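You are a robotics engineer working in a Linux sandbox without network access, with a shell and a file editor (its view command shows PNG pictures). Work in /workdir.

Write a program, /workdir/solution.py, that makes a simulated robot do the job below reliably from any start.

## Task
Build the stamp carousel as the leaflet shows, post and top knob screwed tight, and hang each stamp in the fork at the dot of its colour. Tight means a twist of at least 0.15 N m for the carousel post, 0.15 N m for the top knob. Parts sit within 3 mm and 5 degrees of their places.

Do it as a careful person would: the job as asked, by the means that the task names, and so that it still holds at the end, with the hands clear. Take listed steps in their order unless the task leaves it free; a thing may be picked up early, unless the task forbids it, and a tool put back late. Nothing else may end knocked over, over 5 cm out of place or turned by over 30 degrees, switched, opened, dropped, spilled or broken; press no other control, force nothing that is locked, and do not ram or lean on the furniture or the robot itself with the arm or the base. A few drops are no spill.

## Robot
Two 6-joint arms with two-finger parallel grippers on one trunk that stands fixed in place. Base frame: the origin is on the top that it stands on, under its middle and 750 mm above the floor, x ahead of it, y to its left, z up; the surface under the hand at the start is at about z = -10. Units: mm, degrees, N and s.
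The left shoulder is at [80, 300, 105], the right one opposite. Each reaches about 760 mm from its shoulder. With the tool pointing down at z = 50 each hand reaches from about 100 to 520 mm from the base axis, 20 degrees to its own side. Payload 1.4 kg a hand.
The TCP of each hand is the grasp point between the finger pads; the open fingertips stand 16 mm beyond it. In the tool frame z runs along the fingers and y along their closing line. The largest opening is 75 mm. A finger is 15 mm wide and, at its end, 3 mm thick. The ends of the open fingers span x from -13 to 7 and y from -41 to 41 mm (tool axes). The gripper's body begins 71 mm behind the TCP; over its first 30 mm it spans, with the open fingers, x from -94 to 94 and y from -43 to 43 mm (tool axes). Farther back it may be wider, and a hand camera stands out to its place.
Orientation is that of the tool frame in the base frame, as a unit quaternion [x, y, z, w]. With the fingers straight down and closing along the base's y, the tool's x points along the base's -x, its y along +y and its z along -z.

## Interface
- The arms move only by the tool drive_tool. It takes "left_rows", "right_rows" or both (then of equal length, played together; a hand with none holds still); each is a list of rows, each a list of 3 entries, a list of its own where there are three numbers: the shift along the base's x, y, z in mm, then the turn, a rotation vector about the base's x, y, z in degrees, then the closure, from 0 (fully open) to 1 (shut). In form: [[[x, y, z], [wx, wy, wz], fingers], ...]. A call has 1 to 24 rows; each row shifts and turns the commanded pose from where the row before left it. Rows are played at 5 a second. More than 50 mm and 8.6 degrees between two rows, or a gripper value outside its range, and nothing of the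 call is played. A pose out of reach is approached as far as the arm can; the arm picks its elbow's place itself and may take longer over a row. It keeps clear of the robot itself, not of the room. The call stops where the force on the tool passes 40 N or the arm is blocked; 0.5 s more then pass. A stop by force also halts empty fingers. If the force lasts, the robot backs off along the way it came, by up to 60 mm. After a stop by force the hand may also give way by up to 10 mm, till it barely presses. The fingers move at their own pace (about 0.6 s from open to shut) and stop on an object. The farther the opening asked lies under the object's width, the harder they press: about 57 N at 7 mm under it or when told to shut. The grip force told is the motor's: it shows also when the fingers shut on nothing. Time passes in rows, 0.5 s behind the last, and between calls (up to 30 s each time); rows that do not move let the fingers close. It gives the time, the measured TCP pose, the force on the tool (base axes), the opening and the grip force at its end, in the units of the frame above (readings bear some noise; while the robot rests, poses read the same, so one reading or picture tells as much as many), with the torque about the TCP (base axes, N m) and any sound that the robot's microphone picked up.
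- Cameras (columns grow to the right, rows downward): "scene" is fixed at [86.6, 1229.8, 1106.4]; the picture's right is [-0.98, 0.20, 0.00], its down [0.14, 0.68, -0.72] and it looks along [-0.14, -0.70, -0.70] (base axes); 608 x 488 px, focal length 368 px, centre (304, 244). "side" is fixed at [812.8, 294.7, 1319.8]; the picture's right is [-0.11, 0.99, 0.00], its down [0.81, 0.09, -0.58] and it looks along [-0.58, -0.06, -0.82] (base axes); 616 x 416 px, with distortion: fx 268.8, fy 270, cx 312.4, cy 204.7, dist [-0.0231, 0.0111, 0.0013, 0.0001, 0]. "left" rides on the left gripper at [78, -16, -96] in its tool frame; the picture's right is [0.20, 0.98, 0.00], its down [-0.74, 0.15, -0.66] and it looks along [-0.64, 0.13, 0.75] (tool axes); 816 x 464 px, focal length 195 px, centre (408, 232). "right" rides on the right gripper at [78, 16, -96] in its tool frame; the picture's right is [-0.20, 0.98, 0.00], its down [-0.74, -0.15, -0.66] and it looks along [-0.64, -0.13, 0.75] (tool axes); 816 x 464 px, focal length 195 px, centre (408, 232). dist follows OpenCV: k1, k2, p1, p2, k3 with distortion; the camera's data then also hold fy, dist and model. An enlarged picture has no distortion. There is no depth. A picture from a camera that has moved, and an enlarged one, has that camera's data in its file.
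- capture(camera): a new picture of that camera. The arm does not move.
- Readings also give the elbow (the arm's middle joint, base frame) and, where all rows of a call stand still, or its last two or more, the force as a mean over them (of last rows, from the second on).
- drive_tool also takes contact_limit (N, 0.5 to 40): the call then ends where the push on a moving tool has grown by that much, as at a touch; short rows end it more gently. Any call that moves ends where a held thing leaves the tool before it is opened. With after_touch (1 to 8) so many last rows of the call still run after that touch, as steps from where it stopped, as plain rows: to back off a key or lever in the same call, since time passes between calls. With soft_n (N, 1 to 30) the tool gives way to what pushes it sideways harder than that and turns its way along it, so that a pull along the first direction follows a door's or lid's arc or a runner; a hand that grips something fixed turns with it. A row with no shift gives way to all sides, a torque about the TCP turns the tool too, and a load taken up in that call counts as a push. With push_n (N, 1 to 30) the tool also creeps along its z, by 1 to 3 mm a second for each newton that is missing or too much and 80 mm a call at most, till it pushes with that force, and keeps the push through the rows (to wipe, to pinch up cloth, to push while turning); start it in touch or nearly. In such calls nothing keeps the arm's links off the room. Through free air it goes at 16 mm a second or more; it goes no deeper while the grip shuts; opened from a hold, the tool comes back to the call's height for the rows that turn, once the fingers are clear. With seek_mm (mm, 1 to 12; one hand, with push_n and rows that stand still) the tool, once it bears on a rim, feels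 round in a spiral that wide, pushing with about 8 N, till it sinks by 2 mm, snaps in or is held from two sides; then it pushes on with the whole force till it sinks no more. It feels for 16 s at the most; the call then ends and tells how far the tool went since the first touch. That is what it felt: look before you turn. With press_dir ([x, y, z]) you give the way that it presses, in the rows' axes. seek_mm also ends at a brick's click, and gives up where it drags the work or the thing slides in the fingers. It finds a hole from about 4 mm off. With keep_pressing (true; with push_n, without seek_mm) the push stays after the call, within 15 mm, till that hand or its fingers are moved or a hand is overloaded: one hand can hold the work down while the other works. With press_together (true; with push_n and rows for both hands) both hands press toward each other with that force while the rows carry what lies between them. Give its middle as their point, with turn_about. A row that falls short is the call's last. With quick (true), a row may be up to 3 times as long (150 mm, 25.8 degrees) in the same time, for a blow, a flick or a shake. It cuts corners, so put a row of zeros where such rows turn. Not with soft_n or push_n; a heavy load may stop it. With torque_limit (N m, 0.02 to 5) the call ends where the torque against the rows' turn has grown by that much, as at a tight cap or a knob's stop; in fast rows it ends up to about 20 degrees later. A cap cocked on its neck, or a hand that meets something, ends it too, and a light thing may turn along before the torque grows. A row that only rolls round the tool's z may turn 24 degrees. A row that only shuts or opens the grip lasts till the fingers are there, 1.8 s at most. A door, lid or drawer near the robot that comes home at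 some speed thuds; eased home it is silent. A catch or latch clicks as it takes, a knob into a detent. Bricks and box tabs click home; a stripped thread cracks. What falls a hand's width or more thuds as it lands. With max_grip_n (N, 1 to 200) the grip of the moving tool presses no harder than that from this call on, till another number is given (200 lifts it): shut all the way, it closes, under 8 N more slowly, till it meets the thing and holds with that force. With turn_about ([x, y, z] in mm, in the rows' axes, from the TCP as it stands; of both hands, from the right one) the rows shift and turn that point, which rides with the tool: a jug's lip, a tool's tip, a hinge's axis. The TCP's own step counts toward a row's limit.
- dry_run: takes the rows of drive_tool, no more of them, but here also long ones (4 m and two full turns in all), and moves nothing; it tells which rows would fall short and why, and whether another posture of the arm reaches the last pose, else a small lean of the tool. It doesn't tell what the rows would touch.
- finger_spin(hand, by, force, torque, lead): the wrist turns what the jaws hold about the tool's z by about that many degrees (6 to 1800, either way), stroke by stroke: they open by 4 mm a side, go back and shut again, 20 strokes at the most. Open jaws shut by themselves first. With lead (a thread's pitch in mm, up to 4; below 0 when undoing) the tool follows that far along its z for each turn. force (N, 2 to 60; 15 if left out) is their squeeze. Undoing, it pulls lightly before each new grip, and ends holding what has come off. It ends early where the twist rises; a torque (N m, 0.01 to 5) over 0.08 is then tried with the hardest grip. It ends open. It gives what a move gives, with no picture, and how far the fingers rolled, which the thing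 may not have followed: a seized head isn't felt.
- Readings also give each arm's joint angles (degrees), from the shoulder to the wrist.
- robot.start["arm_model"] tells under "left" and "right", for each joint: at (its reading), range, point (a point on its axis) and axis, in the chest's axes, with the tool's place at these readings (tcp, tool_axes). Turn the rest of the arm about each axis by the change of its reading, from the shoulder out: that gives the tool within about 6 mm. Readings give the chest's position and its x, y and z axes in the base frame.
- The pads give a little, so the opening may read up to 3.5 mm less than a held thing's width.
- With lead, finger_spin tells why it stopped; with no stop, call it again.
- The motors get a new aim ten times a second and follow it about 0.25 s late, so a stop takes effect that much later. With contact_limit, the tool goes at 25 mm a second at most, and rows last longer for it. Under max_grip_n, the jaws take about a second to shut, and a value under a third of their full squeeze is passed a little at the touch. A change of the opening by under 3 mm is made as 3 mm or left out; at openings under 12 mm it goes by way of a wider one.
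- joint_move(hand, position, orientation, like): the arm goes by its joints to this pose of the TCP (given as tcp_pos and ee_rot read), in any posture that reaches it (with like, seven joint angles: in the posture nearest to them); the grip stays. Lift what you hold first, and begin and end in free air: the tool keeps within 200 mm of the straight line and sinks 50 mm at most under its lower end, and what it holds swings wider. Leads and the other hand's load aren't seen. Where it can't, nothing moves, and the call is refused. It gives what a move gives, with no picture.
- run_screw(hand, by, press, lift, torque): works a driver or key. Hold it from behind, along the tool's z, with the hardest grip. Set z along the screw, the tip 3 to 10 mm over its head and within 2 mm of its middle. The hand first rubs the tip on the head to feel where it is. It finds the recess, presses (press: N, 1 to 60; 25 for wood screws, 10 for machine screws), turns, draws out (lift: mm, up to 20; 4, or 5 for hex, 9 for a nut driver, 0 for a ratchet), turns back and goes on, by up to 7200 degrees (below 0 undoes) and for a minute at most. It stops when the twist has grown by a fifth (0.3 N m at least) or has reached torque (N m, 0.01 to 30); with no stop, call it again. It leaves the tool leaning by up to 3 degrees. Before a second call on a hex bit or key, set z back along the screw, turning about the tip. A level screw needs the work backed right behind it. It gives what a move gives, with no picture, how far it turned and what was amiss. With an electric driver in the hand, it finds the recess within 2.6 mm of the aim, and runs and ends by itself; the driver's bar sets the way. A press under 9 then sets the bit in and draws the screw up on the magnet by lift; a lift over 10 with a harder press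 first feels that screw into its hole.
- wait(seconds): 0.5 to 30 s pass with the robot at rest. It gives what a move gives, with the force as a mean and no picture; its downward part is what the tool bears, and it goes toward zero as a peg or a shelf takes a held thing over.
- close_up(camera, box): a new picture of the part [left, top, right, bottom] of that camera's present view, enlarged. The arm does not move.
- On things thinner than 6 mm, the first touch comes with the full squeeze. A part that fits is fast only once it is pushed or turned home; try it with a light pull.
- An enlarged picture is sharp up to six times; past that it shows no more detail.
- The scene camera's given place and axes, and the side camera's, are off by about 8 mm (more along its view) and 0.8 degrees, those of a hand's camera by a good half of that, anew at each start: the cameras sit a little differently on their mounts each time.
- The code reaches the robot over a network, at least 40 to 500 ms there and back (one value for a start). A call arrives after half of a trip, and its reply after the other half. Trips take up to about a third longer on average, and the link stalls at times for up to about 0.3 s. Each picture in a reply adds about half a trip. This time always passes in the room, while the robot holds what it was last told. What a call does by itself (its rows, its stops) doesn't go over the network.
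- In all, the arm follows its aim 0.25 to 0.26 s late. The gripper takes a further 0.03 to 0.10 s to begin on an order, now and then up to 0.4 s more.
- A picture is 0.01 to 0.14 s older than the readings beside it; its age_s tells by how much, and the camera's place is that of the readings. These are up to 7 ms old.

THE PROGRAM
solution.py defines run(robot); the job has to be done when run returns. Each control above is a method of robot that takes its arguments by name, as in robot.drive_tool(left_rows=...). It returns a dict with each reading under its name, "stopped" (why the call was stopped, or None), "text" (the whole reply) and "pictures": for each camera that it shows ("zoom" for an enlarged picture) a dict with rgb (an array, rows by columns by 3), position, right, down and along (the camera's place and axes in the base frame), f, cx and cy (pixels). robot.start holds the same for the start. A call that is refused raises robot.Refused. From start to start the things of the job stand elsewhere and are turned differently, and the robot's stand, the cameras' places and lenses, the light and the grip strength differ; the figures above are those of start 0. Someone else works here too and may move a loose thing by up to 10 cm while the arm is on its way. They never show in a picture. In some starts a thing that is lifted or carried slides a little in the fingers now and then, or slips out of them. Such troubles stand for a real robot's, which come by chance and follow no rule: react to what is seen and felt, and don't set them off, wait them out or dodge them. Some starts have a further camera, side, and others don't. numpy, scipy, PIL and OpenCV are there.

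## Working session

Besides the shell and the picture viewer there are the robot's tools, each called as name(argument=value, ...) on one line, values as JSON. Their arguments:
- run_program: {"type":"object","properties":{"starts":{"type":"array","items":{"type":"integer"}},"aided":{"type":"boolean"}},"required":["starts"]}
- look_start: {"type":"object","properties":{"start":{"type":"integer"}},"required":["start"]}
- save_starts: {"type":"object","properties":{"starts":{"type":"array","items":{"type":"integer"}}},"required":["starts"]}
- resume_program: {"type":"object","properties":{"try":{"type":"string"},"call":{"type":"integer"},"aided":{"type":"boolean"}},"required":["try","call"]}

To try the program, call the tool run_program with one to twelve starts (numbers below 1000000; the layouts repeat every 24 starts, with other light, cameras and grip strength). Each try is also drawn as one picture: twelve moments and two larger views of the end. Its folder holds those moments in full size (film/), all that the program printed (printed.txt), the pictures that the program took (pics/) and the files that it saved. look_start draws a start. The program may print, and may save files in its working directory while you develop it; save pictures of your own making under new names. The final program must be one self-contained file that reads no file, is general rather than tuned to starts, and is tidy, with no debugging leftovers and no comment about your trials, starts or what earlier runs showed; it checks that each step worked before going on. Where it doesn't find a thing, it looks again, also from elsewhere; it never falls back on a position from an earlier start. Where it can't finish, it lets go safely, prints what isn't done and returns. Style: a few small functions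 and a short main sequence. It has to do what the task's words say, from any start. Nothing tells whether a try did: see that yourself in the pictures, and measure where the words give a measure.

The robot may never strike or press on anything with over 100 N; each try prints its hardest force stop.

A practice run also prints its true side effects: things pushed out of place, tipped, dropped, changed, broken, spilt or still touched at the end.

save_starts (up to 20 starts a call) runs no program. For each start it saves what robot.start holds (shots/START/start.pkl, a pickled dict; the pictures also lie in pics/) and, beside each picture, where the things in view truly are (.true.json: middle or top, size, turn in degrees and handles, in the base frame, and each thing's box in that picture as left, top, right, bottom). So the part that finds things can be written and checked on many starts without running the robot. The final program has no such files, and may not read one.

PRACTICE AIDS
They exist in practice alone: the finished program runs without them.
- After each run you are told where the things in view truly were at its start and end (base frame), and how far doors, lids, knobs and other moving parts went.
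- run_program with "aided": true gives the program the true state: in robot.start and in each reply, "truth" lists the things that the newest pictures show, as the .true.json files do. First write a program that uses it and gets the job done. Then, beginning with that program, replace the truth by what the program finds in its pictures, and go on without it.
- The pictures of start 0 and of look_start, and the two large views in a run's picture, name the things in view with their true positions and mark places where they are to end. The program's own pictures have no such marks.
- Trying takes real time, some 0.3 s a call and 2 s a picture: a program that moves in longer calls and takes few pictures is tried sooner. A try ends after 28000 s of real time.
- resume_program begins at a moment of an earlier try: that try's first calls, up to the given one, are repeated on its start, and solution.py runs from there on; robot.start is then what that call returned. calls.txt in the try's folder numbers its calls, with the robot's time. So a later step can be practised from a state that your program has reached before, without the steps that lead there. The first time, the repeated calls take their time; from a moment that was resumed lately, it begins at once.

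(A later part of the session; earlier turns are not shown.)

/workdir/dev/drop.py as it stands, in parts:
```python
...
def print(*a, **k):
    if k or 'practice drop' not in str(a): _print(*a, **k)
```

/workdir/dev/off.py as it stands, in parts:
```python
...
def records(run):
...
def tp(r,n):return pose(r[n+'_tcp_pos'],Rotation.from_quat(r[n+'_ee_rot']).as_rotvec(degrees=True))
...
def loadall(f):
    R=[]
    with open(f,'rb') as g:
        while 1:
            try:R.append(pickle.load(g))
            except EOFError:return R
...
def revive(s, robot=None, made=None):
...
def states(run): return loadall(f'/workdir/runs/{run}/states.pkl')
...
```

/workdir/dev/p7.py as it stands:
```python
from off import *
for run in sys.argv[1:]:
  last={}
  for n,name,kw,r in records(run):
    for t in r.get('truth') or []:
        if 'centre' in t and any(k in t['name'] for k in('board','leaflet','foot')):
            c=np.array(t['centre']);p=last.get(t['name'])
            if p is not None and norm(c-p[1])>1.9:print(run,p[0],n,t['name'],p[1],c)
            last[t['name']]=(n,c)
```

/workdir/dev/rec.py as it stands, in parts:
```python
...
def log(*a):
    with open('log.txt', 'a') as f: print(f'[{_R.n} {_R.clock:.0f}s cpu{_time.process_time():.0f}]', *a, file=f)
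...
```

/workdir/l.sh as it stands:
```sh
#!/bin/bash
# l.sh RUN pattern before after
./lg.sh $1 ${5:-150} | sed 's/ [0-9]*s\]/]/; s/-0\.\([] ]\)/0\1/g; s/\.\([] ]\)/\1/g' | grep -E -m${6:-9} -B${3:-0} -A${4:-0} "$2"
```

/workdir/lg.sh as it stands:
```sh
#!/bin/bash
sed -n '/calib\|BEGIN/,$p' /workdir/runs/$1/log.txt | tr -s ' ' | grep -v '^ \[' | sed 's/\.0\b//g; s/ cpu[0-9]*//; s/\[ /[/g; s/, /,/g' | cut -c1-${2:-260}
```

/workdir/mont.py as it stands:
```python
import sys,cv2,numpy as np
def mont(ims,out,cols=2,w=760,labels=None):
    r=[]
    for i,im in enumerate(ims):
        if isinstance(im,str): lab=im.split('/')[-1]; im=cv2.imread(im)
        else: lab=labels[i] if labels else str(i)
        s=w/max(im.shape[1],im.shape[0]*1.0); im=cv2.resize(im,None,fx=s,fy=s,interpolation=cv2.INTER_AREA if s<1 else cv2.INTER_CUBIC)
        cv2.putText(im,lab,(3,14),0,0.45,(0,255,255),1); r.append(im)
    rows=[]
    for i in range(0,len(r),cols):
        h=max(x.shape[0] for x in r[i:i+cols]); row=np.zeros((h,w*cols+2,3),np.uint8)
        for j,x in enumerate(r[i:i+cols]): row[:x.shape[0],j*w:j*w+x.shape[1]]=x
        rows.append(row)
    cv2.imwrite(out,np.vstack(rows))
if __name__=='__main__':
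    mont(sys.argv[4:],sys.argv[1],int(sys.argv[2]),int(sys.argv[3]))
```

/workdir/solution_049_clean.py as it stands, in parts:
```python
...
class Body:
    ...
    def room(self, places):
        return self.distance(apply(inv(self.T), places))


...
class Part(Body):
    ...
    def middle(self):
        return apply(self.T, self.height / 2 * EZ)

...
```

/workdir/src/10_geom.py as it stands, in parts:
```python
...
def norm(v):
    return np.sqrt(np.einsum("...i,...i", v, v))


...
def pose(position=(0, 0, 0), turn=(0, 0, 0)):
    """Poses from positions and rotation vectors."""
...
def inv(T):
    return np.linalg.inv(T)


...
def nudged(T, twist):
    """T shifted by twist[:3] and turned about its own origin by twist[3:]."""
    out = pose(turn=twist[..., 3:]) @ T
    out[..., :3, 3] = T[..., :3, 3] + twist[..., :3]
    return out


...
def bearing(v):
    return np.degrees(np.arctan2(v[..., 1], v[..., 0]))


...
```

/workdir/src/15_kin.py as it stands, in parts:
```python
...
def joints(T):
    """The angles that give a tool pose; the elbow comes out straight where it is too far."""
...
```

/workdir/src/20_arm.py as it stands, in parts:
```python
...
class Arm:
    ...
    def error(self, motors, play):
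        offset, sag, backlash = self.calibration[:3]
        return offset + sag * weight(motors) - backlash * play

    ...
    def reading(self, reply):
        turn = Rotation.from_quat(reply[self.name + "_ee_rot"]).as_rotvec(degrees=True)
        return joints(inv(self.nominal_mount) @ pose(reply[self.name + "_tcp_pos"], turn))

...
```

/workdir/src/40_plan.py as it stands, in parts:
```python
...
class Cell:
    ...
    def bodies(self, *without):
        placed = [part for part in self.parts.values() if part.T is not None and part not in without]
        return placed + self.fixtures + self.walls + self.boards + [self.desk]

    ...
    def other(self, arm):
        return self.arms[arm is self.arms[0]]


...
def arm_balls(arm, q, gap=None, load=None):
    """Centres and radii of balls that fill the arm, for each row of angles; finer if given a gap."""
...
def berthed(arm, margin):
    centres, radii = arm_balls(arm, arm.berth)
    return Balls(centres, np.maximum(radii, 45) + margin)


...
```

View /tmp/m.png

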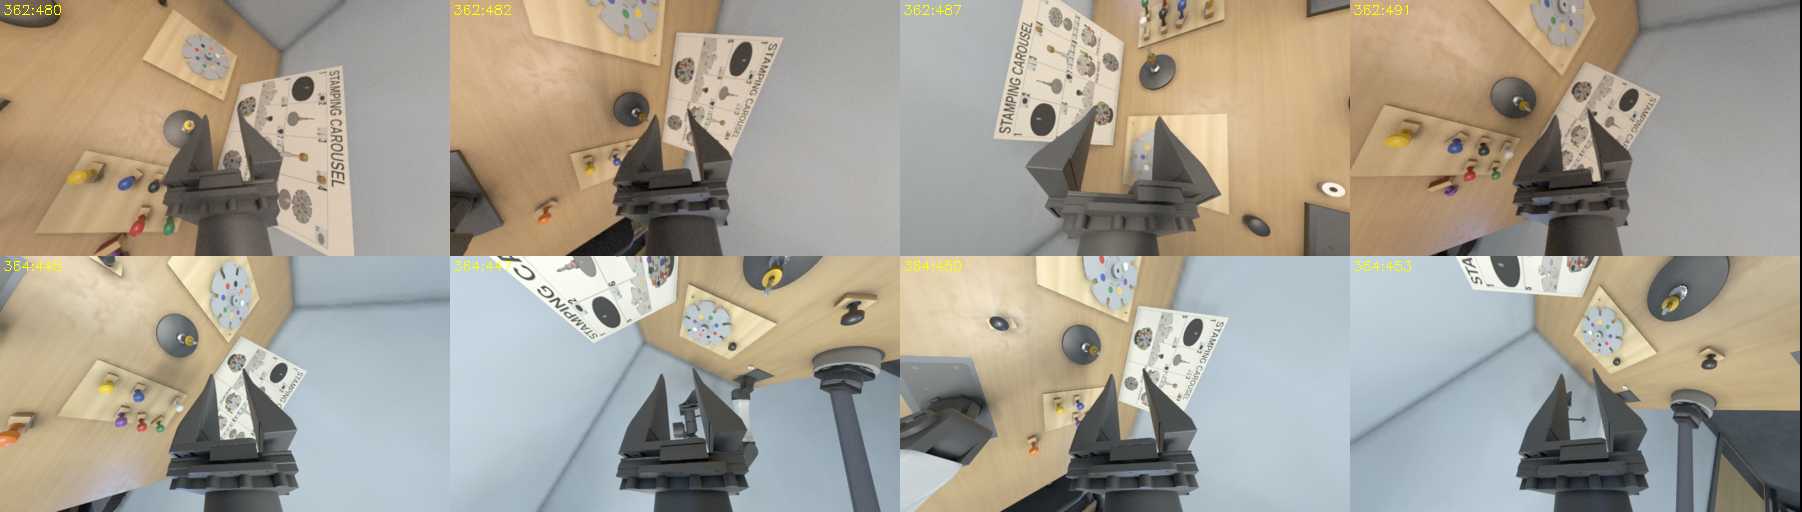

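```bash
cd /workdir && awk -F'[][ ]' '$2>=716 && $2<=740 || $2>=832 && $2<=846' runs/050_start361/log.txt | cut -c1-260; awk -F'[][ ]' '$2>=1035 && $2<=1058' runs/050_start361/log.txt | cut -c1-200;  awk -F'[][ ]' '$2>=1304 && $2<=1308' runs/050_start361/log.txt | cut -c1-200; cat > dev/q5.py <<'E'
from off import *
R=records(sys.argv[1]);a,b=int(sys.argv[2]),int(sys.argv[3])
for n,name,kw,r in R:
    if a<=n<=b and 'left_tcp_pos' in r:
        h='right' if 'right_rows' in kw or kw.get('hand')=='right' else 'left'
        print(n,name,h,len(kw.get(h+'_rows',[])),joints(inv(pose((60,300 if h=='left' else -300,105)))@tp(r,h)).round(),np.round(r[h+'_tcp_pos']),np.round(r[h+'_wrist_force']),r[h+'_finger_gap'],r['stopped'] and r['stopped'][:40])
E
cd dev; python3 q5.py 050_start361 714 737; sed -n 1,19p ../src/15_kin.py
```

```text
[716 1964s cpu149] TROUBLE practice drop ['build', 'attempt', 'install', 'stack_on', 'fetch', 'travel', 'follow']
[716 1964s cpu149] BEGIN recover wheel
[728 1983s cpu150] BEGIN recover wheel
[731 1986s cpu150] BEGIN recover wheel
[734 1989s cpu150] BEGIN recover wheel
[832 2382s cpu155] TROUBLE practice drop ['install', 'stack_on', 'fetch', 'set_aside', 'put_down', 'travel', 'follow']
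[832 2382s cpu155] BEGIN recover spacer
[841 2396s cpu155] BEGIN recover spacer
[843 2404s cpu155] TEXT drive_tool left hand out of reach, approached as far as the arm can: row 3 (row 3: joint 4 at its end (1 is at the shoulder); short by 7.0 mm and 2.0 degrees)
[843 2404s cpu155] TROUBLE out of reach ['attempt', 'recover', 'free_hand', 'line', 'through', 'follow', 'drive']
[1045 2930s cpu164] find_parts 22 ['knob']
[1050 2944s cpu166] examine knob [130. 222.  12.] off 38.0 FOUND err [ -2.  40. -38.] y0 t0 lean 1 votes []
[1050 2944s cpu166]   tried 1.49/1 1.39/177 1.36/177 1.36/177 1.07/57 1.03/58 1.02/56
[1050 2944s cpu166] #197 examine knob 1.49 at [123.5 224.1  -7.1] lean 0.7 moved [ 0.  0.  0.  0.  0. -0.] err [ -2.  40. -36.] y0 t0
[1050 2944s cpu166] #198 examine knob 1.49 at [126.7 225.6  -3.4] lean 0.3 moved [0. 0. 0. 0. 0. 0.] err [  1.  41. -32.] y0 t0
[1050 2944s cpu166] DONE recover knob:[121.0, 186.0, 31.0] y-3.0 t0
[1050 2944s cpu166] BEGIN install knob
[1050 2944s cpu167] grasp set_aside left -40 0 cost 39
[1052 2952s cpu167] #199 refit knob 0.80 at [124.8 223.6  -9.4] lean 2.1 moved [ 1.2 -0.5 -0.3 -1.2  0.9 -0. ] err [ -1.  40. -38.] y0 t0
[1052 2952s cpu167] #200 refit knob 0.73 at [125.1 224.3  -9.4] lean 0.1 moved [ 0.3  0.6  0.  -0.1  0.   0. ] err [ -1.  40. -38.] y0 t0
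[1053 2959s cpu167] rock settle [152.4 225.1  42.9] [-0.6  0.6  0.5  0.1  0.2 -0. ] [ 1. -0. -1.] 46.7
[1056 2969s cpu167] rock settle [137.7 222.8  26.4] [ 5.6 -1.6  8.9 -0.6 -0.7  0.6] [ 3.  1. 11.] 46.4
[1057 2975s cpu167] rock settle [137.5 222.8  26.1] [ 5.5 -1.6  8.6 -0.6 -0.8  0.6] [ 4.  5. 13.] 46.4
[1058 2981s cpu167] rock settle [136.4 223.   26.4] [ 4.3 -1.3  8.9 -0.4 -0.5  0.5] [ 5.  2. 15.] 46.4
[1058 2981s cpu167] TROUBLE the hand is blocked ['stack_on', 'fetch', 'set_aside', 'pick', 'clasp', 'reach_for', 'settle']
[1058 2981s cpu167] BEGIN recover knob
[1304 3612s cpu184] examine knob [130. 222.  12.] off 38.0 FOUND err [ -2.  40. -37.] y0 t0 lean 1 votes []
[1304 3612s cpu184]   tried 1.39/1 1.36/177 1.36/178 1.35/177 1.10/55 1.06/57 1.04/56
[1304 3612s cpu184] #229 examine knob 1.39 at [124.1 223.7  -6.7] lean 0.9 moved [ 0.  0.  0. -0. -0.  0.] err [ -2.  40. -35.] y0 t0
[1304 3612s cpu184] #230 examine knob 1.39 at [126.1 225.8  -3. ] lean 0.2 moved [0. 0. 0. 0. 0. 0.] err [  0.  42. -32.] y0 t0
[1304 3612s cpu184] DONE recover knob:[121.0, 186.0, 31.0] y-3.0 t0
[1304 3612s cpu184] BEGIN install knob
[1304 3612s cpu185] grasp set_aside left -40 345 cost 61
[1306 3620s cpu185] #231 refit knob 0.77 at [124.3 223.6  -9.4] lean 1.8 moved [ 0.3 -0.1 -0.8 -0.7  1.7 -0.1] err [ -1.  40. -38.] y0 t0
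[1306 3620s cpu185] #232 refit knob 0.73 at [124.7 224.1  -9.5] lean 0.0 moved [ 0.4  0.5 -0.1  0.   0.  -0. ] err [ -1.  40. -38.] y0 t0
[1307 3626s cpu185] rock settle [151.5 217.3  43.1] [-0.2  0.3  0.8  0.2  0.  -0.1] [1. 0. 1.] 46.7
[1308 3628s cpu185] TEXT drive_tool stops so far: 1, the hardest at 40 N | stopped in row 5 (left hand): the force on the tool passed its limit at 40 N (the readings are from after the stop); the comm
[1308 3628s cpu185] TROUBLE stopped in row 5 (left hand): the force on the tool passed its limit at 40 N (the readings are from after the stop); the commanded pose is now the measured one ['pick', 'cl
[1308 3628s cpu185] BEGIN recover knob
715 drive_tool left 7 [-49.  26. -24.  55.   3. -10.] [377. -58. 169.] [-6.  7. -5.] 35.5 None
716 drive_tool left 3 [-49.  26. -24.  56.   3.  -9.] [373. -55. 167.] [-6.  8. -5.] 0.0 None
717 wait left 0 [-49.  26. -24.  56.   3.  -9.] [373. -55. 167.] [-6.  8. -5.] 0.0 None
718 joint_move left 0 [-49.  26. -24.  56.   3.  -9.] [373. -54. 168.] [0. 0. 0.] 0.0 None
719 drive_tool left 3 [-49.  26. -24.  56.   3.  -9.] [373. -56. 167.] [-8. 10. -7.] 0.0 None
720 drive_tool left 3 [-49.  27. -25.  57.   3.  -9.] [374. -56. 167.] [-7. 10. -6.] 40.0 None
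721 drive_tool left 7 [-49.  28. -30.  61.   3.  -9.] [375. -54. 182.] [-6.  8. -6.] 40.0 None
722 drive_tool left 6 [-49.  28. -30.  61.   3.  -9.] [374. -55. 182.] [-5.  6. -4.] 40.0 None
723 wait left 0 [-49.  28. -30.  61.   3.  -9.] [374. -55. 182.] [-4.  7. -4.] 40.0 None
724 joint_move left 0 [-49.  28. -30.  61.   3.  -9.] [374. -54. 182.] [-1.  2. -2.] 40.0 None
725 drive_tool left 13 [  0. -21.  15.  66.  -1.  -1.] [305. 298. 204.] [ 3. -1.  4.] 40.0 None
726 wait left 0 [  0. -21.  15.  66.  -1.  -1.] [305. 298. 204.] [ 3. -1.  5.] 40.0 None
727 joint_move right 0 [ -0. -21.  16.  65.  -1.   1.] [ 309. -304.  203.] [1. 0. 1.] 35.8 None
729 wait left 0 [  0. -21.  15.  66.  -1.  -1.] [305. 298. 204.] [ 3. -0.  5.] 40.0 None
730 joint_move right 0 [ -0. -21.  16.  65.  -1.   1.] [ 309. -304.  203.] [0. 0. 0.] 35.8 None
732 wait left 0 [  0. -21.  15.  66.  -1.  -1.] [305. 298. 204.] [ 3. -1.  4.] 40.0 None
733 joint_move right 0 [ -0. -21.  16.  65.  -1.   1.] [ 309. -304.  203.] [1. 0. 0.] 35.8 None
735 wait left 0 [  0. -21.  15.  66.  -1.  -1.] [305. 298. 204.] [ 3. -0.  4.] 40.0 None
736 joint_move right 0 [ -0. -21.  16.  65.  -1.   1.] [ 309. -304.  203.] [-0.  0.  0.] 35.8 None
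737 drive_tool right 8 [ -0. -20.  11.  68.  -1.   2.] [ 308. -302.  218.] [-4.  0. -5.] 35.8 None
# ---------------------------------------------------------------- kinematics

JOINTS = [((0, 0, 0), EZ), ((20, 0, 0), EY), ((0, 0, 264), EY),
          ((245, 0, 60), EY), ((74, 0, 0), EZ), ((0, 0, 0), EX)]
FLANGE = pose((166.3, 0, -44), (0, 90, 0))
LOWEST = np.array([-140, -80, -58, -85, -85, -116])
HIGHEST = np.array([140, 110, 82, 86, 85, 116])
MASSES = [(0, (0, 0, 0)), (1.3, (0, 0, 132)), (1, (122, 0, 30)),
          (.45, (74, 0, 0)), (.9, (56, 0, 0)), (.2, (86, 0, -44))]


def links(q):
    """The poses of the six links and of the tool, from the shoulder's mount."""
    T, frames = np.eye(4), []
    for angle, (offset, axis) in zip(np.moveaxis(q, -1, 0), JOINTS):
        T = T @ turned(axis, angle, offset)
        frames.append(T)
    return frames + [T @ FLANGE]
```

```bash
cd /workdir && ls runs/050_start361/film; cat v.sh; (cd dev; python3 q5.py 050_start361 1051 1058; python3 q5.py 050_start361 1305 1309); grep "grasp set_aside" runs/050_start361/log.txt | tail -9;  ./v.sh 3 600 050_start361 197 198 199
```

```text
00_0s.png
01_75s.png
02_234s.png
03_468s.png
04_808s.png
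05_1123s.png
06_1710s.png
07_2343s.png
08_2880s.png
09_3366s.png
10_4146s.png
11_4746s.png
#!/bin/bash
# v.sh cols width RUN k k k [RUN k k ...]
c=$1; w=$2; shift 2; f=()
for a in "$@"; do if [[ $a == *start* ]]; then r=$a; else f+=(/workdir/runs/$r/fits/$(printf %03d $a)[ab]_*); fi; done
python3 /workdir/mont.py /tmp/m.png $c $w "${f[@]}"
1051 drive_tool left 21 [-17.  18.  38.  75. -13. -14.] [147. 222.  37.] [ 0. -1.  3.] 46.7 None
1053 drive_tool left 24 [-18.  18.  37.  75. -13. -14.] [147. 222.  38.] [ 1. -0. -1.] 46.7 None
1054 drive_tool left 8 [-19.  18.  42.  70. -14. -15.] [131. 222.  24.] [ 8.  2. 12.] 46.1 None
1055 drive_tool left 6 [-19.  18.  42.  70. -14. -16.] [131. 221.  23.] [ 7.  5. 15.] 46.1 None
1056 drive_tool left 24 [-19.  18.  42.  69. -14. -16.] [132. 220.  22.] [ 3.  1. 11.] 46.4 None
1057 drive_tool left 24 [-19.  18.  43.  69. -14. -16.] [132. 220.  22.] [ 4.  5. 13.] 46.4 None
1058 drive_tool left 24 [-19.  18.  43.  69. -14. -16.] [131. 220.  22.] [ 5.  2. 15.] 46.4 None
1305 drive_tool left 19 [-27.  19.  35.  76. -10. -10.] [145. 216.  37.] [ 0. -0.  3.] 46.7 None
1307 drive_tool left 24 [-28.  21.  34.  77. -10. -10.] [145. 215.  38.] [1. 0. 1.] 46.7 None
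1308 drive_tool left 8 [-28.  21.  38.  73. -10. -11.] [132. 219.  25.] [0. 1. 2.] 46.4 stopped in row 5 (left hand): the force 
1309 wait left 0 [-28.  21.  38.  73. -10. -11.] [132. 219.  25.] [0. 1. 1.] 46.4 None
[1050 2944s cpu167] grasp set_aside left -40 0 cost 39
[1134 3165s cpu172] grasp set_aside left -40 0 cost 48
[1219 3387s cpu179] grasp set_aside left 140 150 cost 312
[1304 3612s cpu185] grasp set_aside left -40 345 cost 61
[1387 3817s cpu191] grasp set_aside left -40 345 cost 69
[1472 4041s cpu200] grasp set_aside left 140 180 cost 335
[1558 4270s cpu207] grasp set_aside left -40 0 cost 84
[1641 4476s cpu214] grasp set_aside left -40 345 cost 92
[1726 4698s cpu220] grasp set_aside left -40 0 cost 99
```

View /tmp/m.png

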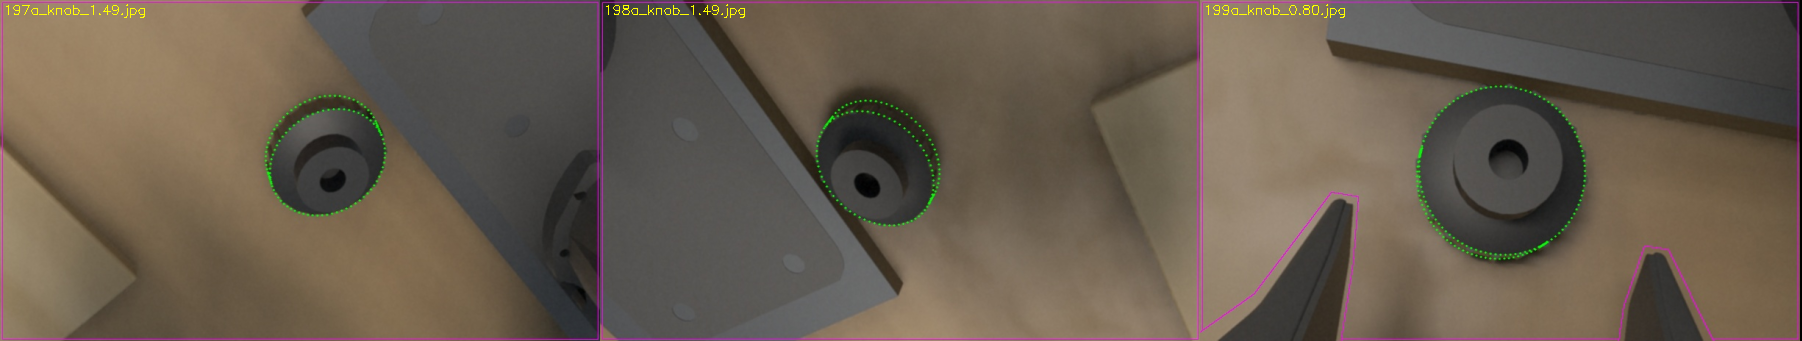

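```bash
cd /workdir && cat > lg2.sh <<'E'
#!/bin/bash
# lg2.sh RUN a b [width]
awk -F'[][ ]' -v a=$2 -v b=$3 '$2>=a && $2<=b' /workdir/runs/$1/log.txt | grep -v ' #[0-9]* examine\|seat \|find_parts\|TEXT' | grep -v "${5:-NOTHING}" | sed -E "s/^\[([0-9]+) [^]]*\]/\1/; s/([0-9])\.([] ])/\1\2/g; s/ +/ /g; s/\[ /[/g; s/ \]/]/g; s/', '/,/g" | cut -c1-${4:-170}
E
chmod +x lg2.sh; ./l.sh 050_start357 'TROUBLE|DROP' 0 0 150 80 | grep -v '^--\|practice drop'
```

```text
[99] DROP blue stamp 0 [318 52 56]
[182] DROP post 1 [589 142 89]
[368] DROP collar 1 [421 257 34]
[475] DROP wheel 1 [612 279 48]
[534] DROP spacer 0 [479 479 32]
[648] DROP knob 0 [593 441 48]
[865] DROP yellow stamp 0 [215 38 65]
[984] TROUBLE the green stamp does not sit right ['run','run','build','attempt','install']
[1022] TROUBLE no grasp within reach ['build','attempt','install','hang','fetch','set_aside','cheapest']
[1096] TROUBLE the hand is blocked ['hang','fetch','set_aside','pick','clasp','reach_for','settle']
[1155] TROUBLE no grasp within reach ['build','attempt','install','hang','fetch','set_aside','cheapest']
[1155] TROUBLE no grasp within reach ['attempt','install','hang','fetch','set_aside','drag_out','cheapest']
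[1235] TROUBLE the hand is blocked ['hang','fetch','set_aside','pick','clasp','reach_for','settle']
[1305] TROUBLE the hand is blocked ['hang','fetch','set_aside','pick','clasp','reach_for','settle']
[1412] TROUBLE stopped in row 8 (left hand): the force on the tool passed its limit at 40 N (the readings are from after the stop); the commande
[1481] DROP red stamp 1 [187 -123 41]
[1576] TROUBLE stopped in row 6 (left hand): the held thing left the tool; the commanded pose is now the measured one ['fetch','set_aside','pick
[1649] TROUBLE the hand is blocked ['hang','fetch','set_aside','pick','clasp','reach_for','settle']
[1752] TROUBLE the black stamp is not where it was ['install','hang','fetch','pick','clasp','reach_for','refit']
[1848] TROUBLE the orange stamp is not where it was ['install','hang','fetch','pick','clasp','reach_for','refit']
[1917] TROUBLE no grasp within reach ['build','attempt','install','hang','fetch','set_aside','cheapest']
[2117] TROUBLE the white stamp does not sit right ['run','run','build','attempt','install']
[2134] TROUBLE the purple stamp is not where it was ['hang','fetch','set_aside','pick','clasp','reach_for','refit']
```

```bash
cd /workdir && grep -h -A1 "examine knob.*FOUND" runs/0[345]*/log.txt | grep -v '^--' | paste - - | sed -E 's/.*FOUND err \[[^]]*\] y0 (t[0-9]+) lean ([0-9]+).*tried/\1 \2/' | sort | uniq | awk '{printf "%s %s |",$1,$2; for(i=3;i<=NF;i++){split($i,a,"/"); k=(a[2]<12?"up":a[2]>150?"DOWN":"side"); if(!(k in s)){s[k]=1; printf " %s %s",k,a[1]}}; delete s; print ""}' | column -c 200
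```

```text
bash: column: command not found
```

```bash
cd /workdir && grep -h -A1 "examine knob.*FOUND" runs/0[345]*/log.txt | grep -v '^--' | paste - - | sed -E 's/.*FOUND err \[[^]]*\] y0 (t[0-9]+) lean ([0-9]+).*tried/\1 \2/' | sort | uniq | awk '{printf "%s:%s",$1,$2; for(i=3;i<=NF;i++){split($i,a,"/"); k=(a[2]<12?"u":a[2]>150?"D":"s"); if(!(k in s)){s[k]=1; printf " %s%s",k,a[1]}}; delete s; printf " | "}'; echo; ./lg2.sh 050_start357 1015 1022; ./lg2.sh 050_start357 1080 1096;  ./lg2.sh 050_start357 1222 1235; ./lg2.sh 050_start357 1400 1412; ./lg2.sh 050_start357 1640 1649; cd dev; python3 p7.py 050_start357 050_start363 050_start354
```

```text
[103:240s ucpu71] s1.13 | [120:230s ucpu56] s1.18 D0.98 | [121:251s ucpu69] s1.25 | [1219:3387s ucpu176] D1.36 s1.10 | [123:263s ucpu74] s1.19 D1.08 | [126:268s ucpu83] s1.60 D1.29 | [129:281s ucpu80] s1.71 D1.29 | [132:342s ucpu81] s0.93 D0.92 | [134:329s ucpu109] s1.40 D1.20 | [141:349s ucpu99] s1.11 D1.10 | [145:1375s ucpu8] s1.08 D1.01 | [1472:4041s ucpu196] D1.36 s1.06 | [148:372s ucpu122] D1.22 s1.08 | [403:1037s ucpu92] s1.71 D1.26 | [475:1190s ucpu99] s1.41 D1.12 | [537:1497s ucpu82] s1.17 D0.95 | [558:1448s ucpu86] s1.16 | [641:1607s ucpu155] s0.95 D0.86 | [652:1603s ucpu141] s1.05 | [711:1699s ucpu119] s1.13 | [74:156s ucpu46] s1.08 D0.90 | [749:1821s ucpu141] s1.54 D1.27 | [75:162s ucpu52] s1.14 | [75:172s ucpu61] s1.19 D1.04 | [76:171s ucpu56] s1.00 D0.79 | [76:194s ucpu61] s1.19 | [760:1843s ucpu172] s1.06 D0.64 | [77:159s ucpu46] s1.03 D0.89 | [77:160s ucpu53] s1.22 D1.04 | [77:190s ucpu55] s1.17 D0.98 | [77:204s ucpu60] s1.12 D0.96 | [78:178s ucpu56] s1.19 D1.00 | [81:171s ucpu56] s1.15 D0.99 | [81:184s ucpu59] s1.18 D0.98 | [81:189s ucpu62] s0.98 | [81:202s ucpu66] s1.02 | [82:183s ucpu58] s1.12 | [82:199s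 ucpu57] s1.09 D0.99 | [83:183s ucpu60] s1.12 | [83:206s ucpu70] s0.97 | [84:181s ucpu54] s1.12 D1.00 | [84:204s ucpu53] s1.07 | [847:2035s ucpu187] s1.24 | [85:201s ucpu73] s1.10 | [85:216s ucpu61] s1.11 D0.87 | [86:182s ucpu56] s1.15 D0.93 | [886:2024s ucpu115] s1.10 | [99:228s ucpu64] s1.16 | t0:0 u1.55 s1.16 | t0:0 u1.56 D1.09 s1.02 | t0:0 u1.62 D1.17 s1.15 | t0:0 u1.64 D1.13 s1.10 | t0:0 u1.68 D1.32 s1.17 | t0:0 u1.70 D1.38 s1.17 | t0:1 u1.37 D1.36 s1.09 | t0:1 u1.38 D1.36 s1.07 | t0:1 u1.39 D1.36 s1.10 | t0:1 u1.42 D1.38 s1.10 | t0:1 u1.43 D1.41 s1.04 | t0:1 u1.45 D1.37 s1.14 | t0:1 u1.49 D1.39 s1.07 | t0:1 u1.50 s1.14 D0.89 | t0:1 u1.51 s1.05 D0.85 | t0:1 u1.55 s1.11 | t0:1 u1.56 s1.11 | t0:1 u1.56 s1.20 | t0:1 u1.57 s1.14 D0.98 | t0:1 u1.58 s1.13 | t0:1 u1.59 s1.12 | t0:1 u1.60 s1.13 | t0:1 u1.60 s1.13 D0.90 | t0:1 u1.61 s1.05 D1.03 | t0:1 u1.61 s1.08 | t0:1 u1.61 s1.10 D0.99 | t0:1 u1.62 s1.11 D0.98 | t0:1 u1.62 s1.13 D0.91 | t0:1 u1.63 s1.22 D1.05 | t0:1 u1.64 s1.18 | t0:1 u1.64 D1.19 s1.18 | t0:1 u1.64 s1.20 D1.01 | t0:1 u1.66 s1.11 D0.96 | t0:1 u1.67 s1.16 D0.98 | t0:1 u1.67 s1.17 D1.01 | t0:1 u1.67 s1.23 | t0:1 u1.68 s1.20 D1.01 | t0:1 u1.70 s1.18 D0.93 | t0:1 u1.71 s1.13 | t180:179 D1.34 u1.31 s1.07 | t180:179 D1.42 u1.34 s1.15 | t61:61 s1.32 u0.95 D0.85 | t61:61 s1.48 u1.09 | t61:63 s1.53 u1.20 | t62:62 s1.37 u1.00 D0.94 | 
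1015 #220 refit_stack wheel 0.88 at [340.4 195.1 80.7] lean 0.3 moved [0.6 -0 -0.1 0 -0.1 -0.5] err [0 0 2] y-0 t0
1017 rock settle [301.9 135.8 105] [-0.2 0.3 -0.8 0.1 -0.1 0] [-0 -0 -1] 21.4
1018 #221 refit_stack wheel 0.88 at [340.2 195 81.1] lean 0.4 moved [-0.2 -0.1 0.4 0.7 -0.2 0.1] err [-0 0 3] y-0 t1
1021 #222 refit_stack wheel 0.86 at [340 194.9 81.2] lean 1.3 moved [-0.2 -0.1 0.1 0.9 -0.1 -0.1] err [-0 -0 2] y-0 t2
1022 DONE install green stamp:[312.0, 145.0, 69.0] y-32.0 t2
1022 BEGIN install blue stamp
1022 TROUBLE no grasp within reach ['build,attempt,install,hang,fetch,set_aside,cheapest']
1022 grasp drag_out left 16 210 cost -11
1086 examine blue stamp [275 30 20] off 17.0 FOUND err [1 1 3] y-3 t83 lean 81 votes [-1.48, -1.18]
1086 tried 1.20/81 1.04/84 0.87/96 0.86/85 0.86/93 0.84/79 0.82/85
1086 DONE recover blue stamp:[301.0, 38.0, 18.0] y90.0 t83
1086 BEGIN install blue stamp
1086 grasp set_aside left 62 105 cost 49
1089 #237 refit blue stamp 0.64 at [323.9 27.3 10.2] lean 84.0 moved [1.1 -3 -5.7 -11.7 -2.2 2.8] err [1 -2 -5] y-0 t83
1091 rock settle [250.1 51.5 52] [-0.4 -0.7 -0.1 -0.1 0.1 -0.2] [2 0 0] 39.6
1094 rock settle [270.9 24.5 42.7] [8.1 -11.3 17.3 -4.3 -1.7 1.1] [1 -1 2] 39.6
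1095 rock settle [269.7 23.4 42] [6.8 -12.3 16.7 -4.3 -1.8 0.5] [1 -0 2] 39.8
1096 rock settle [269.8 22.9 41.2] [6.9 -12.8 15.9 -4.4 -1.8 0.6] [1 -0 3] 39.8
1096 TROUBLE the hand is blocked ['hang,fetch,set_aside,pick,clasp,reach_for,settle']
1096 BEGIN recover blue stamp
1227 examine blue stamp [344 51 20] off 19.0 FOUND err [0 1 1] y1 t88 lean 86 votes [-1.4, -1.23]
1227 tried 1.34/86 1.22/82 1.01/88 0.94/84 0.91/98 0.91/78 0.88/92
1227 DONE recover blue stamp:[370.0, 64.0, 11.0] y121.0 t88
1227 BEGIN install blue stamp
1227 grasp set_aside left -55 270 cost 43
1229 #261 refit blue stamp 0.80 at [390 73.4 10.5] lean 86.6 moved [2.4 0.5 0.3 -0.4 -1.3 0.3] err [3 1 1] y1 t88
1230 rock settle [320.1 33.2 50.5] [-1 0.9 -1 0.1 0.5 0] [0 0 -1] 38.6
1233 rock settle [332.8 36 28.8] [-3.2 -4.8 5.2 -1.8 0.7 -0.4] [-1 3 2] 38.6
1234 rock settle [335.3 34.4 28.7] [-0.6 -6.4 5.1 -2 0.4 -0.3] [0 0 3] 38.6
1235 rock settle [335.9 33.6 29.1] [0 -7.2 5.5 -2.2 0.1 0] [1 -1 4] 38.6
1235 TROUBLE the hand is blocked ['hang,fetch,set_aside,pick,clasp,reach_for,settle']
1235 BEGIN recover blue stamp
1400 #295 refit_stack wheel 0.84 at [340.2 195.2 81.3] lean 1.1 moved [0.2 0.2 -0.3 0 0.1 -0] err [-0 0 2] y-0 t2
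1401 #296 measure_load blue stamp 0.64 at [240.3 171.6 49] lean 0.7 moved [0.5 0.1 0.1 -0.3 -0.2 0.7] err [-1 -0 -1] y1 t2
1403 rock settle [270.3 176.8 113.7] [0.3 -0.2 -0.3 0.1 0.1 -0.1] [1 -0 -1] 21.1
1404 #297 refit_stack wheel 0.86 at [340.3 194.8 81.4] lean 1.9 moved [0.2 -0.4 0.1 0.7 -0.2 -0.2] err [0 -0 2] y-0 t2
1406 rock settle [272 177.3 105.8] [0.1 0.1 -0.3 -0 0.1 -0.1] [1 -0 -0] 21.1
1407 #298 refit_stack wheel 0.86 at [340.3 194.6 81.6] lean 2.3 moved [-0 -0.2 0.2 0.4 -0.1 -0.1] err [-0 -0 2] y-0 t2
1410 #299 refit_stack wheel 0.85 at [339.7 195 81.8] lean 2.5 moved [-0.7 0.4 0.2 -0.1 -0.8 -0.1] err [0 -0 2] y-0 t3
1411 DONE install blue stamp:[282.0, 187.0, 69.0] y-77.0 t3
1411 BEGIN install red stamp
1411 grasp set_aside left 105 90 cost 103
1412 TROUBLE stopped in row 8 (left hand): the force on the tool passed its limit at 40 N (the readings are from after the stop); the commanded pose is now the measured o
1412 BEGIN recover red stamp
1640 examine red stamp [170 184 20] off 23.0 FOUND err [-1 0 5] y-0 t88 lean 86 votes [-1.39, -1.72]
1640 tried 1.41/86 1.28/86 1.03/95 0.98/85 0.98/95 0.94/86 0.91/79
1640 DONE recover red stamp:[175.0, 166.0, 11.0] y-7.0 t88
1640 BEGIN install red stamp
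1640 grasp set_aside left 48 105 cost 34
1642 #344 refit red stamp 0.53 at [163.8 130.4 7.8] lean 87.0 moved [1 -0.6 -5.9 -0.9 0.5 0.5] err [-0 -0 -2] y0 t88
1644 rock settle [182.3 212.7 42.5] [-0.6 -0.2 -0.3 -0.1 0.3 -0.2] [-0 1 -1] 38.9
1647 rock settle [177.3 197.8 27.7] [3 3.9 8.6 1.3 0.7 0.8] [1 5 13] 38.4
1648 rock settle [177 198.1 27.4] [2.7 4.2 8.3 1.1 0.7 0.4] [-1 6 18] 38.4
1649 rock settle [176.4 197.8 27] [2.2 3.9 7.9 1.1 0.4 0.3] [-1 9 20] 38.4
1649 TROUBLE the hand is blocked ['hang,fetch,set_aside,pick,clasp,reach_for,settle']
1649 BEGIN recover red stamp
050_start357 91 92 carousel foot [383. 155.  14.] [347. 201.  14.]
050_start363 949 950 stamp board [251. -17.   0.] [227. -11.   0.]
050_start363 1146 1147 stamp board [228. -11.   0.] [220. -12.   0.]
050_start354 1309 1310 stamp board [224.   6.   2.] [193.   5.   2.]
050_start354 1762 1763 stamp board [193.   4.   2.] [201.   9.   2.]
050_start354 1835 1836 stamp board [201.   9.   2.] [210.   6.   2.]
050_start354 1837 1838 stamp board [211.   5.   2.] [213.   3.   2.]
050_start354 1972 1973 stamp board [213.   3.   2.] [220.   1.   2.]
050_start354 1978 1979 stamp board [221.   1.   2.] [219.   2.   2.]
```

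```bash
cd /workdir/dev && cat > q6.py <<'E'
"""path of a call and the model's nearest things"""
from off import *
run,n=sys.argv[1],int(sys.argv[2]);R={x[0]:x for x in records(run)};st=[s for s in states(run) if s[0]<n and s[1][0]!='find_parts'][-1];cell=revive(st[2])
_,name,kw,r=R[n];h='right' if 'right_rows' in kw else 'left';arm=cell.arms[h=='right'];prev=[R[k][3] for k in range(n) if h+'_tcp_pos' in R[k][3]][-1]
print(r['text'][:900] if len(sys.argv)>3 else '');T=tp(prev,h)
def near(q):
    c,rad=arm_balls(arm,q,r[h+'_finger_gap']);out=[]
    for i,b in enumerate(cell.bodies()+[berthed(cell.other(arm),0)]):
        d=b.room(c)-rad;out.append((round(d.min()),getattr(b,'name',type(b).__name__)+str(i),int(d.argmin())))
    return sorted(out)[:3]
for k,row in enumerate(kw[h+'_rows']):
    T=nudged(T,np.r_[row[0],row[1]]);q=joints(inv(arm.nominal_mount)@T);print(k+1,T[:3,3].round(),q.round(),near(q+arm.error(q,0)))
q=arm.reading(r);print('end',r[h+'_tcp_pos'],q.round(),r[h+'_wrist_force'],r[h+'_elbow'],near(q+arm.error(q,0)))
E
python3 q6.py 050_start357 1412; cd ..; ./l.sh 050_start359 'TROUBLE.*forearm' 4 1 330 8
```

```text
1 [279. 132. 126.] [-54.  -5.  22.  70.  11.  94.] [(20, 'blue stamp7', 33), (20, 'green stamp8', 37), (24, 'wheel3', 31)]
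2 [278.  89. 122.] [-57.   1.  16.  67.   8.  86.] [(33, 'wheel3', 33), (39, 'green stamp8', 33), (40, 'pillar17', 0)]
3 [272.  46. 115.] [-60.   7.  10.  65.   4.  77.] [(38, 'black stamp13', 34), (38, 'pillar17', 0), (67, 'wheel3', 33)]
4 [262.   4. 106.] [-63.  13.   5.  62.   1.  69.] [(21, 'black stamp13', 37), (36, 'pillar17', 0), (44, 'purple stamp10', 46)]
5 [248. -36.  95.] [-65.  18.  -0.  60.  -2.  61.] [(23, 'purple stamp10', 30), (33, 'pillar17', 0), (35, 'black stamp13', 37)]
6 [230. -74.  83.] [-68.  24.  -5.  58.  -6.  54.] [(32, 'pillar17', 0), (32, 'purple stamp10', 49), (47, 'red stamp6', 30)]
7 [ 208. -110.   70.] [-71.  29. -10.  55.  -9.  46.] [(23, 'red stamp6', 33), (32, 'pillar17', 0), (39, 'Board24', 37)]
8 [ 183. -144.   57.] [-74.  34. -15.  53. -12.  39.] [(13, 'red stamp6', 37), (30, 'purple stamp10', 12), (32, 'Board25', 37)]
9 [ 183. -144.   57.] [-74.  34. -15.  53. -12.  39.] [(13, 'red stamp6', 37), (30, 'purple stamp10', 12), (32, 'Board25', 37)]
10 [ 183. -144.   57.] [-74.  34. -15.  53. -12.  39.] [(13, 'red stamp6', 37), (30, 'purple stamp10', 12), (32, 'Board25', 37)]
11 [ 183. -144.   57.] [-74.  34. -15.  53. -12.  39.] [(13, 'red stamp6', 37), (30, 'purple stamp10', 12), (32, 'Board25', 37)]
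12 [ 183. -144.   57.] [-74.  34. -15.  53. -12.  39.] [(13, 'red stamp6', 37), (30, 'purple stamp10', 12), (32, 'Board25', 37)]
end [240.6, -64.8, 99.3] [-68.  22.  -6.  60.  -1.  56.] [1.4, -7.2, 3.9] [104.0, 190.0, 349.7] [(32, 'pillar17', 0), (35, 'purple stamp10', 33), (62, 'black stamp13', 37)]
[511] BEGIN install spacer
[511] grasp set_aside left -25 105 cost 37
[514] #117 refit spacer 0.78 at [180.7 204.5 5.9] lean 36.7 moved [0.5 1.8 -1.4 1.2 -3.1 3.7] err [1 4 1] y-0 t28
[515] TEXT drive_tool the left forearm leant on something,up to 42 N | hardest press of base,trunk or arm so far: 41 N | stops so far: 1 | stopped in row 3 (left hand): the arm was blocked (forearm on something outside); the commanded pose is now the measured one
[515] TROUBLE stopped in row 3 (left hand): the arm was blocked (forearm on something outside); the commanded pose is now the measured one ['set_aside','pick','clasp','reach_for','settle','rock','drive']
[515] BEGIN recover spacer
```

```bash
cd /workdir/dev && cat > q7.py <<'E'
"""true moves of loose things between calls"""
from off import *
run,a,b=sys.argv[1],int(sys.argv[2]),int(sys.argv[3]);last={}
for n,name,kw,r in records(run):
    for t in r.get('truth') or []:
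        if 'centre' not in t:continue
        k=t['name'];c=np.array(t['centre'])
        if k in last and a<=n and last[k][0]<=b and norm(c-last[k][1])>4 and (len(sys.argv)<5 or sys.argv[4] not in k):print(last[k][0],n,k,last[k][1],last[k][2],'>',c,t.get('tilt'))
        last[k]=n,c,t.get('tilt')
    if n==a:print({k.split()[0]:v[1].astype(int).tolist() for k,v in last.items() if k.endswith('stamp')})
E
python3 q7.py 050_start357 1411 1413; python3 q6.py 050_start359 515 | tail -4; python3 q6.py 050_start359 513 | tail -3; python3 - <<'E'
from off import *
st=[s for s in states('050_start357') if s[0]<=1411][-1];c=revive(st[2]);print({n.split()[0]:p.middle.round().astype(int).tolist() for n,p in c.parts.items() if p.T is not None})
R={x[0]:x for x in records('050_start357')};print(R[1412][3]['text'][:1500])
E
```

```text
{'red': [197, -118, 11], 'blue': [282, 187, 69], 'green': [312, 145, 68], 'yellow': [364, 137, 69], 'purple': [197, -10, 38], 'white': [397, 7, 30], 'orange': [166, 18, 19], 'black': [226, -39, 38]}
1411 1412 black checked stamp [226. -39.  38.] 0 > [226. -45.  40.] 10
22 [158. 216.  43.] [-31. -37.  58.  60.   5. -53.] [(6, 'pillar17', 21), (8, 'Box22', 2), (17, 'spacer4', 31)]
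23 [158. 216.  45.] [-30. -37.  57.  60.   4. -53.] [(7, 'pillar17', 21), (9, 'Box22', 2), (20, 'spacer4', 31)]
24 [158. 216.  45.] [-30. -37.  57.  60.   4. -53.] [(7, 'pillar17', 21), (9, 'Box22', 2), (20, 'spacer4', 31)]
end [154.2, 215.0, 36.8] [-30. -36.  58.  59.   3. -52.] [1.3, -0.4, -0.5] [-56.1, 366.0, 320.0] [(6, 'pillar17', 21), (12, 'spacer4', 30), (13, 'Box22', 2)]
9 [158. 205.  36.] [-27. -33.  58.  56.  -3. -46.] [(10, 'spacer4', 34), (15, 'pillar17', 11), (21, 'Board23', 34)]
10 [158. 205.  36.] [-27. -33.  58.  56.  -3. -46.] [(10, 'spacer4', 34), (15, 'pillar17', 11), (21, 'Board23', 34)]
end [157.2, 211.8, 45.0] [-27. -34.  56.  60.  -1. -47.] [2.2, 1.3, 2.0] [-53.2, 358.1, 324.0] [(12, 'pillar17', 21), (21, 'spacer4', 30), (22, 'Box22', 2)]
{'foot': [340, 195, 17], 'post': [340, 195, 69], 'collar': [340, 195, 76], 'wheel': [339, 195, 91], 'spacer': [340, 195, 106], 'knob': [340, 195, 123], 'red': [186, -120, 14], 'blue': [274, 180, 68], 'green': [304, 138, 67], 'yellow': [355, 129, 68], 'purple': [186, -14, 38], 'white': [387, -1, 31], 'orange': [147, 31, 39], 'black': [283, -7, 39]}
clock: 3438.1
left_tcp_pos: [240.6, -64.8, 99.3]
left_ee_rot: [0.877, 0.465, -0.026, 0.121]
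left_wrist_force: [1.4, -7.2, 3.9]
left_wrist_torque: [-0.12, 0.07, 0.07]
left_finger_gap: 39.1
left_finger_force: 0.0
left_joint angles: [68.2, 22.0, 0.0, 84.3, 59.6, 88.5, -55.8]
left_elbow: [104.0, 190.0, 349.7]
right_tcp_pos: [305.4, -292.9, 124.6]
right_ee_rot: [0.001, 1.0, 0.009, -0.007]
right_wrist_force: [-0.2, 0.1, 0.2]
right_wrist_torque: [-0.03, -0.01, -0.01]
right_finger_gap: 74.9
right_finger_force: 0.2
right_joint angles: [0.8, 4.4, 0.0, 100.2, 76.1, 89.0, 0.9]
right_elbow: [100.0, -299.1, 368.1]
left joints allow a turn about the tool's z of: [60.0, -180.0]
chest position: [-0.1, -0.0, 105.2]
chest axes: [[1.0, 0.0, 0.0], [0.0, 1.0, 0.0], [0.0, 0.0, 1.0]]
stops so far: 1, the hardest at 40 N
stopped in row 8 (left hand): the force on the tool passed its limit at 40 N (the readings are from after the stop); the commanded pose is now the measured one
```

```bash
cd /workdir/dev && grep -l "leant on" ../runs/*/log.txt | tr '\n' ' '; grep -h "leant on" ../runs/0[345]*/log.txt | cut -c1-110; cat > q8.py <<'E'
"""least model distance of the arm to the walls"""
from off import *
for d in sorted(sum([glob.glob(f'/workdir/runs/{p}*/drives.pkl') for p in sys.argv[1:]],[])):
    run=d.split('/')[-2];S=states(run)
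    if not S:continue
    cell=revive(S[0][2]);best=(999,)
    for a in cell.arms:
        D=[x for x in loadall(d) if x['arm']==a.name]
        if not D:continue
        m=np.array([x['m'] for x in D]);q=m+a.error(m,0);c,r=arm_balls(a,q,40)
        for w in cell.walls:
            e=w.room(c)-r;i,j=np.unravel_index(e.argmin(),e.shape)
            if e[i,j]<best[0]:best=(round(e[i,j]),'ball',int(j),c[i,j].round(),D[i]['n'],D[i]['by'][-3:],'wall dir',round(bearing(w.T[:3,0])))
    if best[0]<45:print(run,np.ptp(cell.desk.bounds,axis=0)[:2].round(),*best)
E
python3 q8.py 034 036 043 048 050
```

```text
../runs/026_start23/log.txt ../runs/034_start37/log.txt ../runs/050_start359/log.txt ../runs/050_start361/log.txt [727 2206s cpu90] TEXT drive_tool the left forearm leant on something, up to 9 N
[515 1339s cpu95] TEXT drive_tool the left forearm leant on something, up to 42 N | hardest press of base, tru
[516 1340s cpu95] TEXT wait the left forearm leant on something, up to 12 N | hardest press of base, trunk or 
[518 1343s cpu95] TEXT drive_tool the left forearm leant on something, up to 7 N | hardest press of base, trun
[519 1345s cpu95] TEXT drive_tool the left forearm leant on something, up to 8 N | hardest press of base, trun
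[1688 4602s cpu215] TEXT drive_tool the left forearm leant on something, up to 10 N | stops so far: 2, the har
[1690 4605s cpu215] TEXT drive_tool the left forearm leant on something, up to 6 N | stops so far: 2, the hardTraceback (most recent call last):
  File "/workdir/dev/q8.py", line 4, in <module>
    run=d.split('/')[-2];S=states(run)
                           ~~~~~~^^^^^
  File "/workdir/dev/off.py", line 141, in states
    def states(run): return loadall(f'/workdir/runs/{run}/states.pkl')
                            ~~~~~~~^^^^^^^^^^^^^^^^^^^^^^^^^^^^^^^^^^^
  File "/workdir/dev/off.py", line 65, in loadall
    with open(f,'rb') as g:
         ~~~~^^^^^^^^
FileNotFoundError: [Errno 2] No such file or directory: '/workdir/runs/034_start28/states.pkl'
```

```bash
cd /workdir/dev && sed -i "s|;S=states(run)|;S=os.path.exists(d.replace('drives','states')) and states(run)|" q8.py && python3 q8.py 034 036 043 048 050; python3 q5.py 050_start359 513 520; python3 q5.py 050_start361 1687 1690; python3 q6.py 050_start361 1688 | tail -2; cd ..; python3 mont.py /tmp/m.png 2 900 runs/050_start359/film/0[45]*.png
```

```text
034_start29 [ 799. 1224.] 21 ball 2 [ 32. 387. 343.] 127 ['viewpoints', 'travel', 'follow'] wall dir 92
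034_start43 [1231.  796.] 31 ball 2 [ 17. 424. 326.] 96 ['viewpoints', 'travel', 'follow'] wall dir 88
034_start47 [ 798. 1236.] 33 ball 2 [ 39. 355. 361.] 116 ['viewpoints', 'travel', 'follow'] wall dir 96
034_start49 [1212.  792.] 15 ball 2 [ 46. 389. 345.] 100 ['viewpoints', 'travel', 'follow'] wall dir 90
034_start52 [1224.  800.] 42 ball 2 [ 18. 359. 354.] 110 ['viewpoints', 'travel', 'follow'] wall dir 88
036_start235 [1226.  793.] 44 ball 2 [ -1. 405. 328.] 115 ['viewpoints', 'travel', 'follow'] wall dir 89
043_start317 [ 799. 1235.] 18 ball 2 [-34. 388. 326.] 93 ['viewpoints', 'travel', 'follow'] wall dir 92
050_start355 [1233.  799.] 28 ball 2 [ 21. 429. 320.] 700 ['viewpoints', 'travel', 'follow'] wall dir 87
050_start359 [ 799. 1235.] 13 ball 2 [-58. 366. 321.] 518 ['line', 'through', 'follow'] wall dir 96
050_start361 [ 792. 1224.] 17 ball 2 [ 47. 387. 354.] 96 ['viewpoints', 'travel', 'follow'] wall dir 90
050_start362 [ 803. 1228.] 15 ball 2 [-15. 413. 325.] 67 ['viewpoints', 'travel', 'follow'] wall dir 93
050_start364 [1224.  798.] 36 ball 2 [ 15. 365. 351.] 110 ['viewpoints', 'travel', 'follow'] wall dir 88
513 drive_tool left 10 [-27. -34.  56.  60.  -1. -47.] [157. 212.  45.] [2. 1. 2.] 39.1 None
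515 drive_tool left 24 [-30. -36.  58.  59.   3. -52.] [154. 215.  37.] [ 1. -0. -0.] 39.1 stopped in row 3 (left hand): the arm wa
516 wait left 0 [-30. -36.  59.  59.   2. -51.] [154. 215.  37.] [ 0.  1. -1.] 39.1 None
517 joint_move left 0 [-29. -35.  58.  59.   2. -52.] [154. 215.  37.] [-0. -1.  2.] 39.1 None
518 drive_tool left 6 [-30. -36.  57.  61.   2. -52.] [154. 215.  44.] [-0.  0. -4.] 39.1 None
519 drive_tool left 6 [-30. -35.  56.  60.   3. -53.] [157. 213.  44.] [-1.  4. -4.] 39.1 None
520 wait left 0 [-30. -35.  56.  60.   3. -53.] [157. 213.  44.] [-2.  4. -4.] 39.1 None
1688 drive_tool left 23 [-26. -55.  49.  56.  -4. -88.] [207. 166. 156.] [3. 2. 4.] 46.7 None
1690 drive_tool left 11 [-55.   7.   0.  82.  23. -85.] [255.  66. 152.] [-4.  6. -6.] 46.7 NoneTraceback (most recent call last):
  File "/workdir/dev/q6.py", line 4, in <module>
    _,name,kw,r=R[n];h='right' if 'right_rows' in kw else 'left';arm=cell.arms[h=='right'];prev=[R[k][3] for k in range(n) if h+'_tcp_pos' in R[k][3]][-1]
                                                                                                                                              ~^^^
KeyError: 728
```

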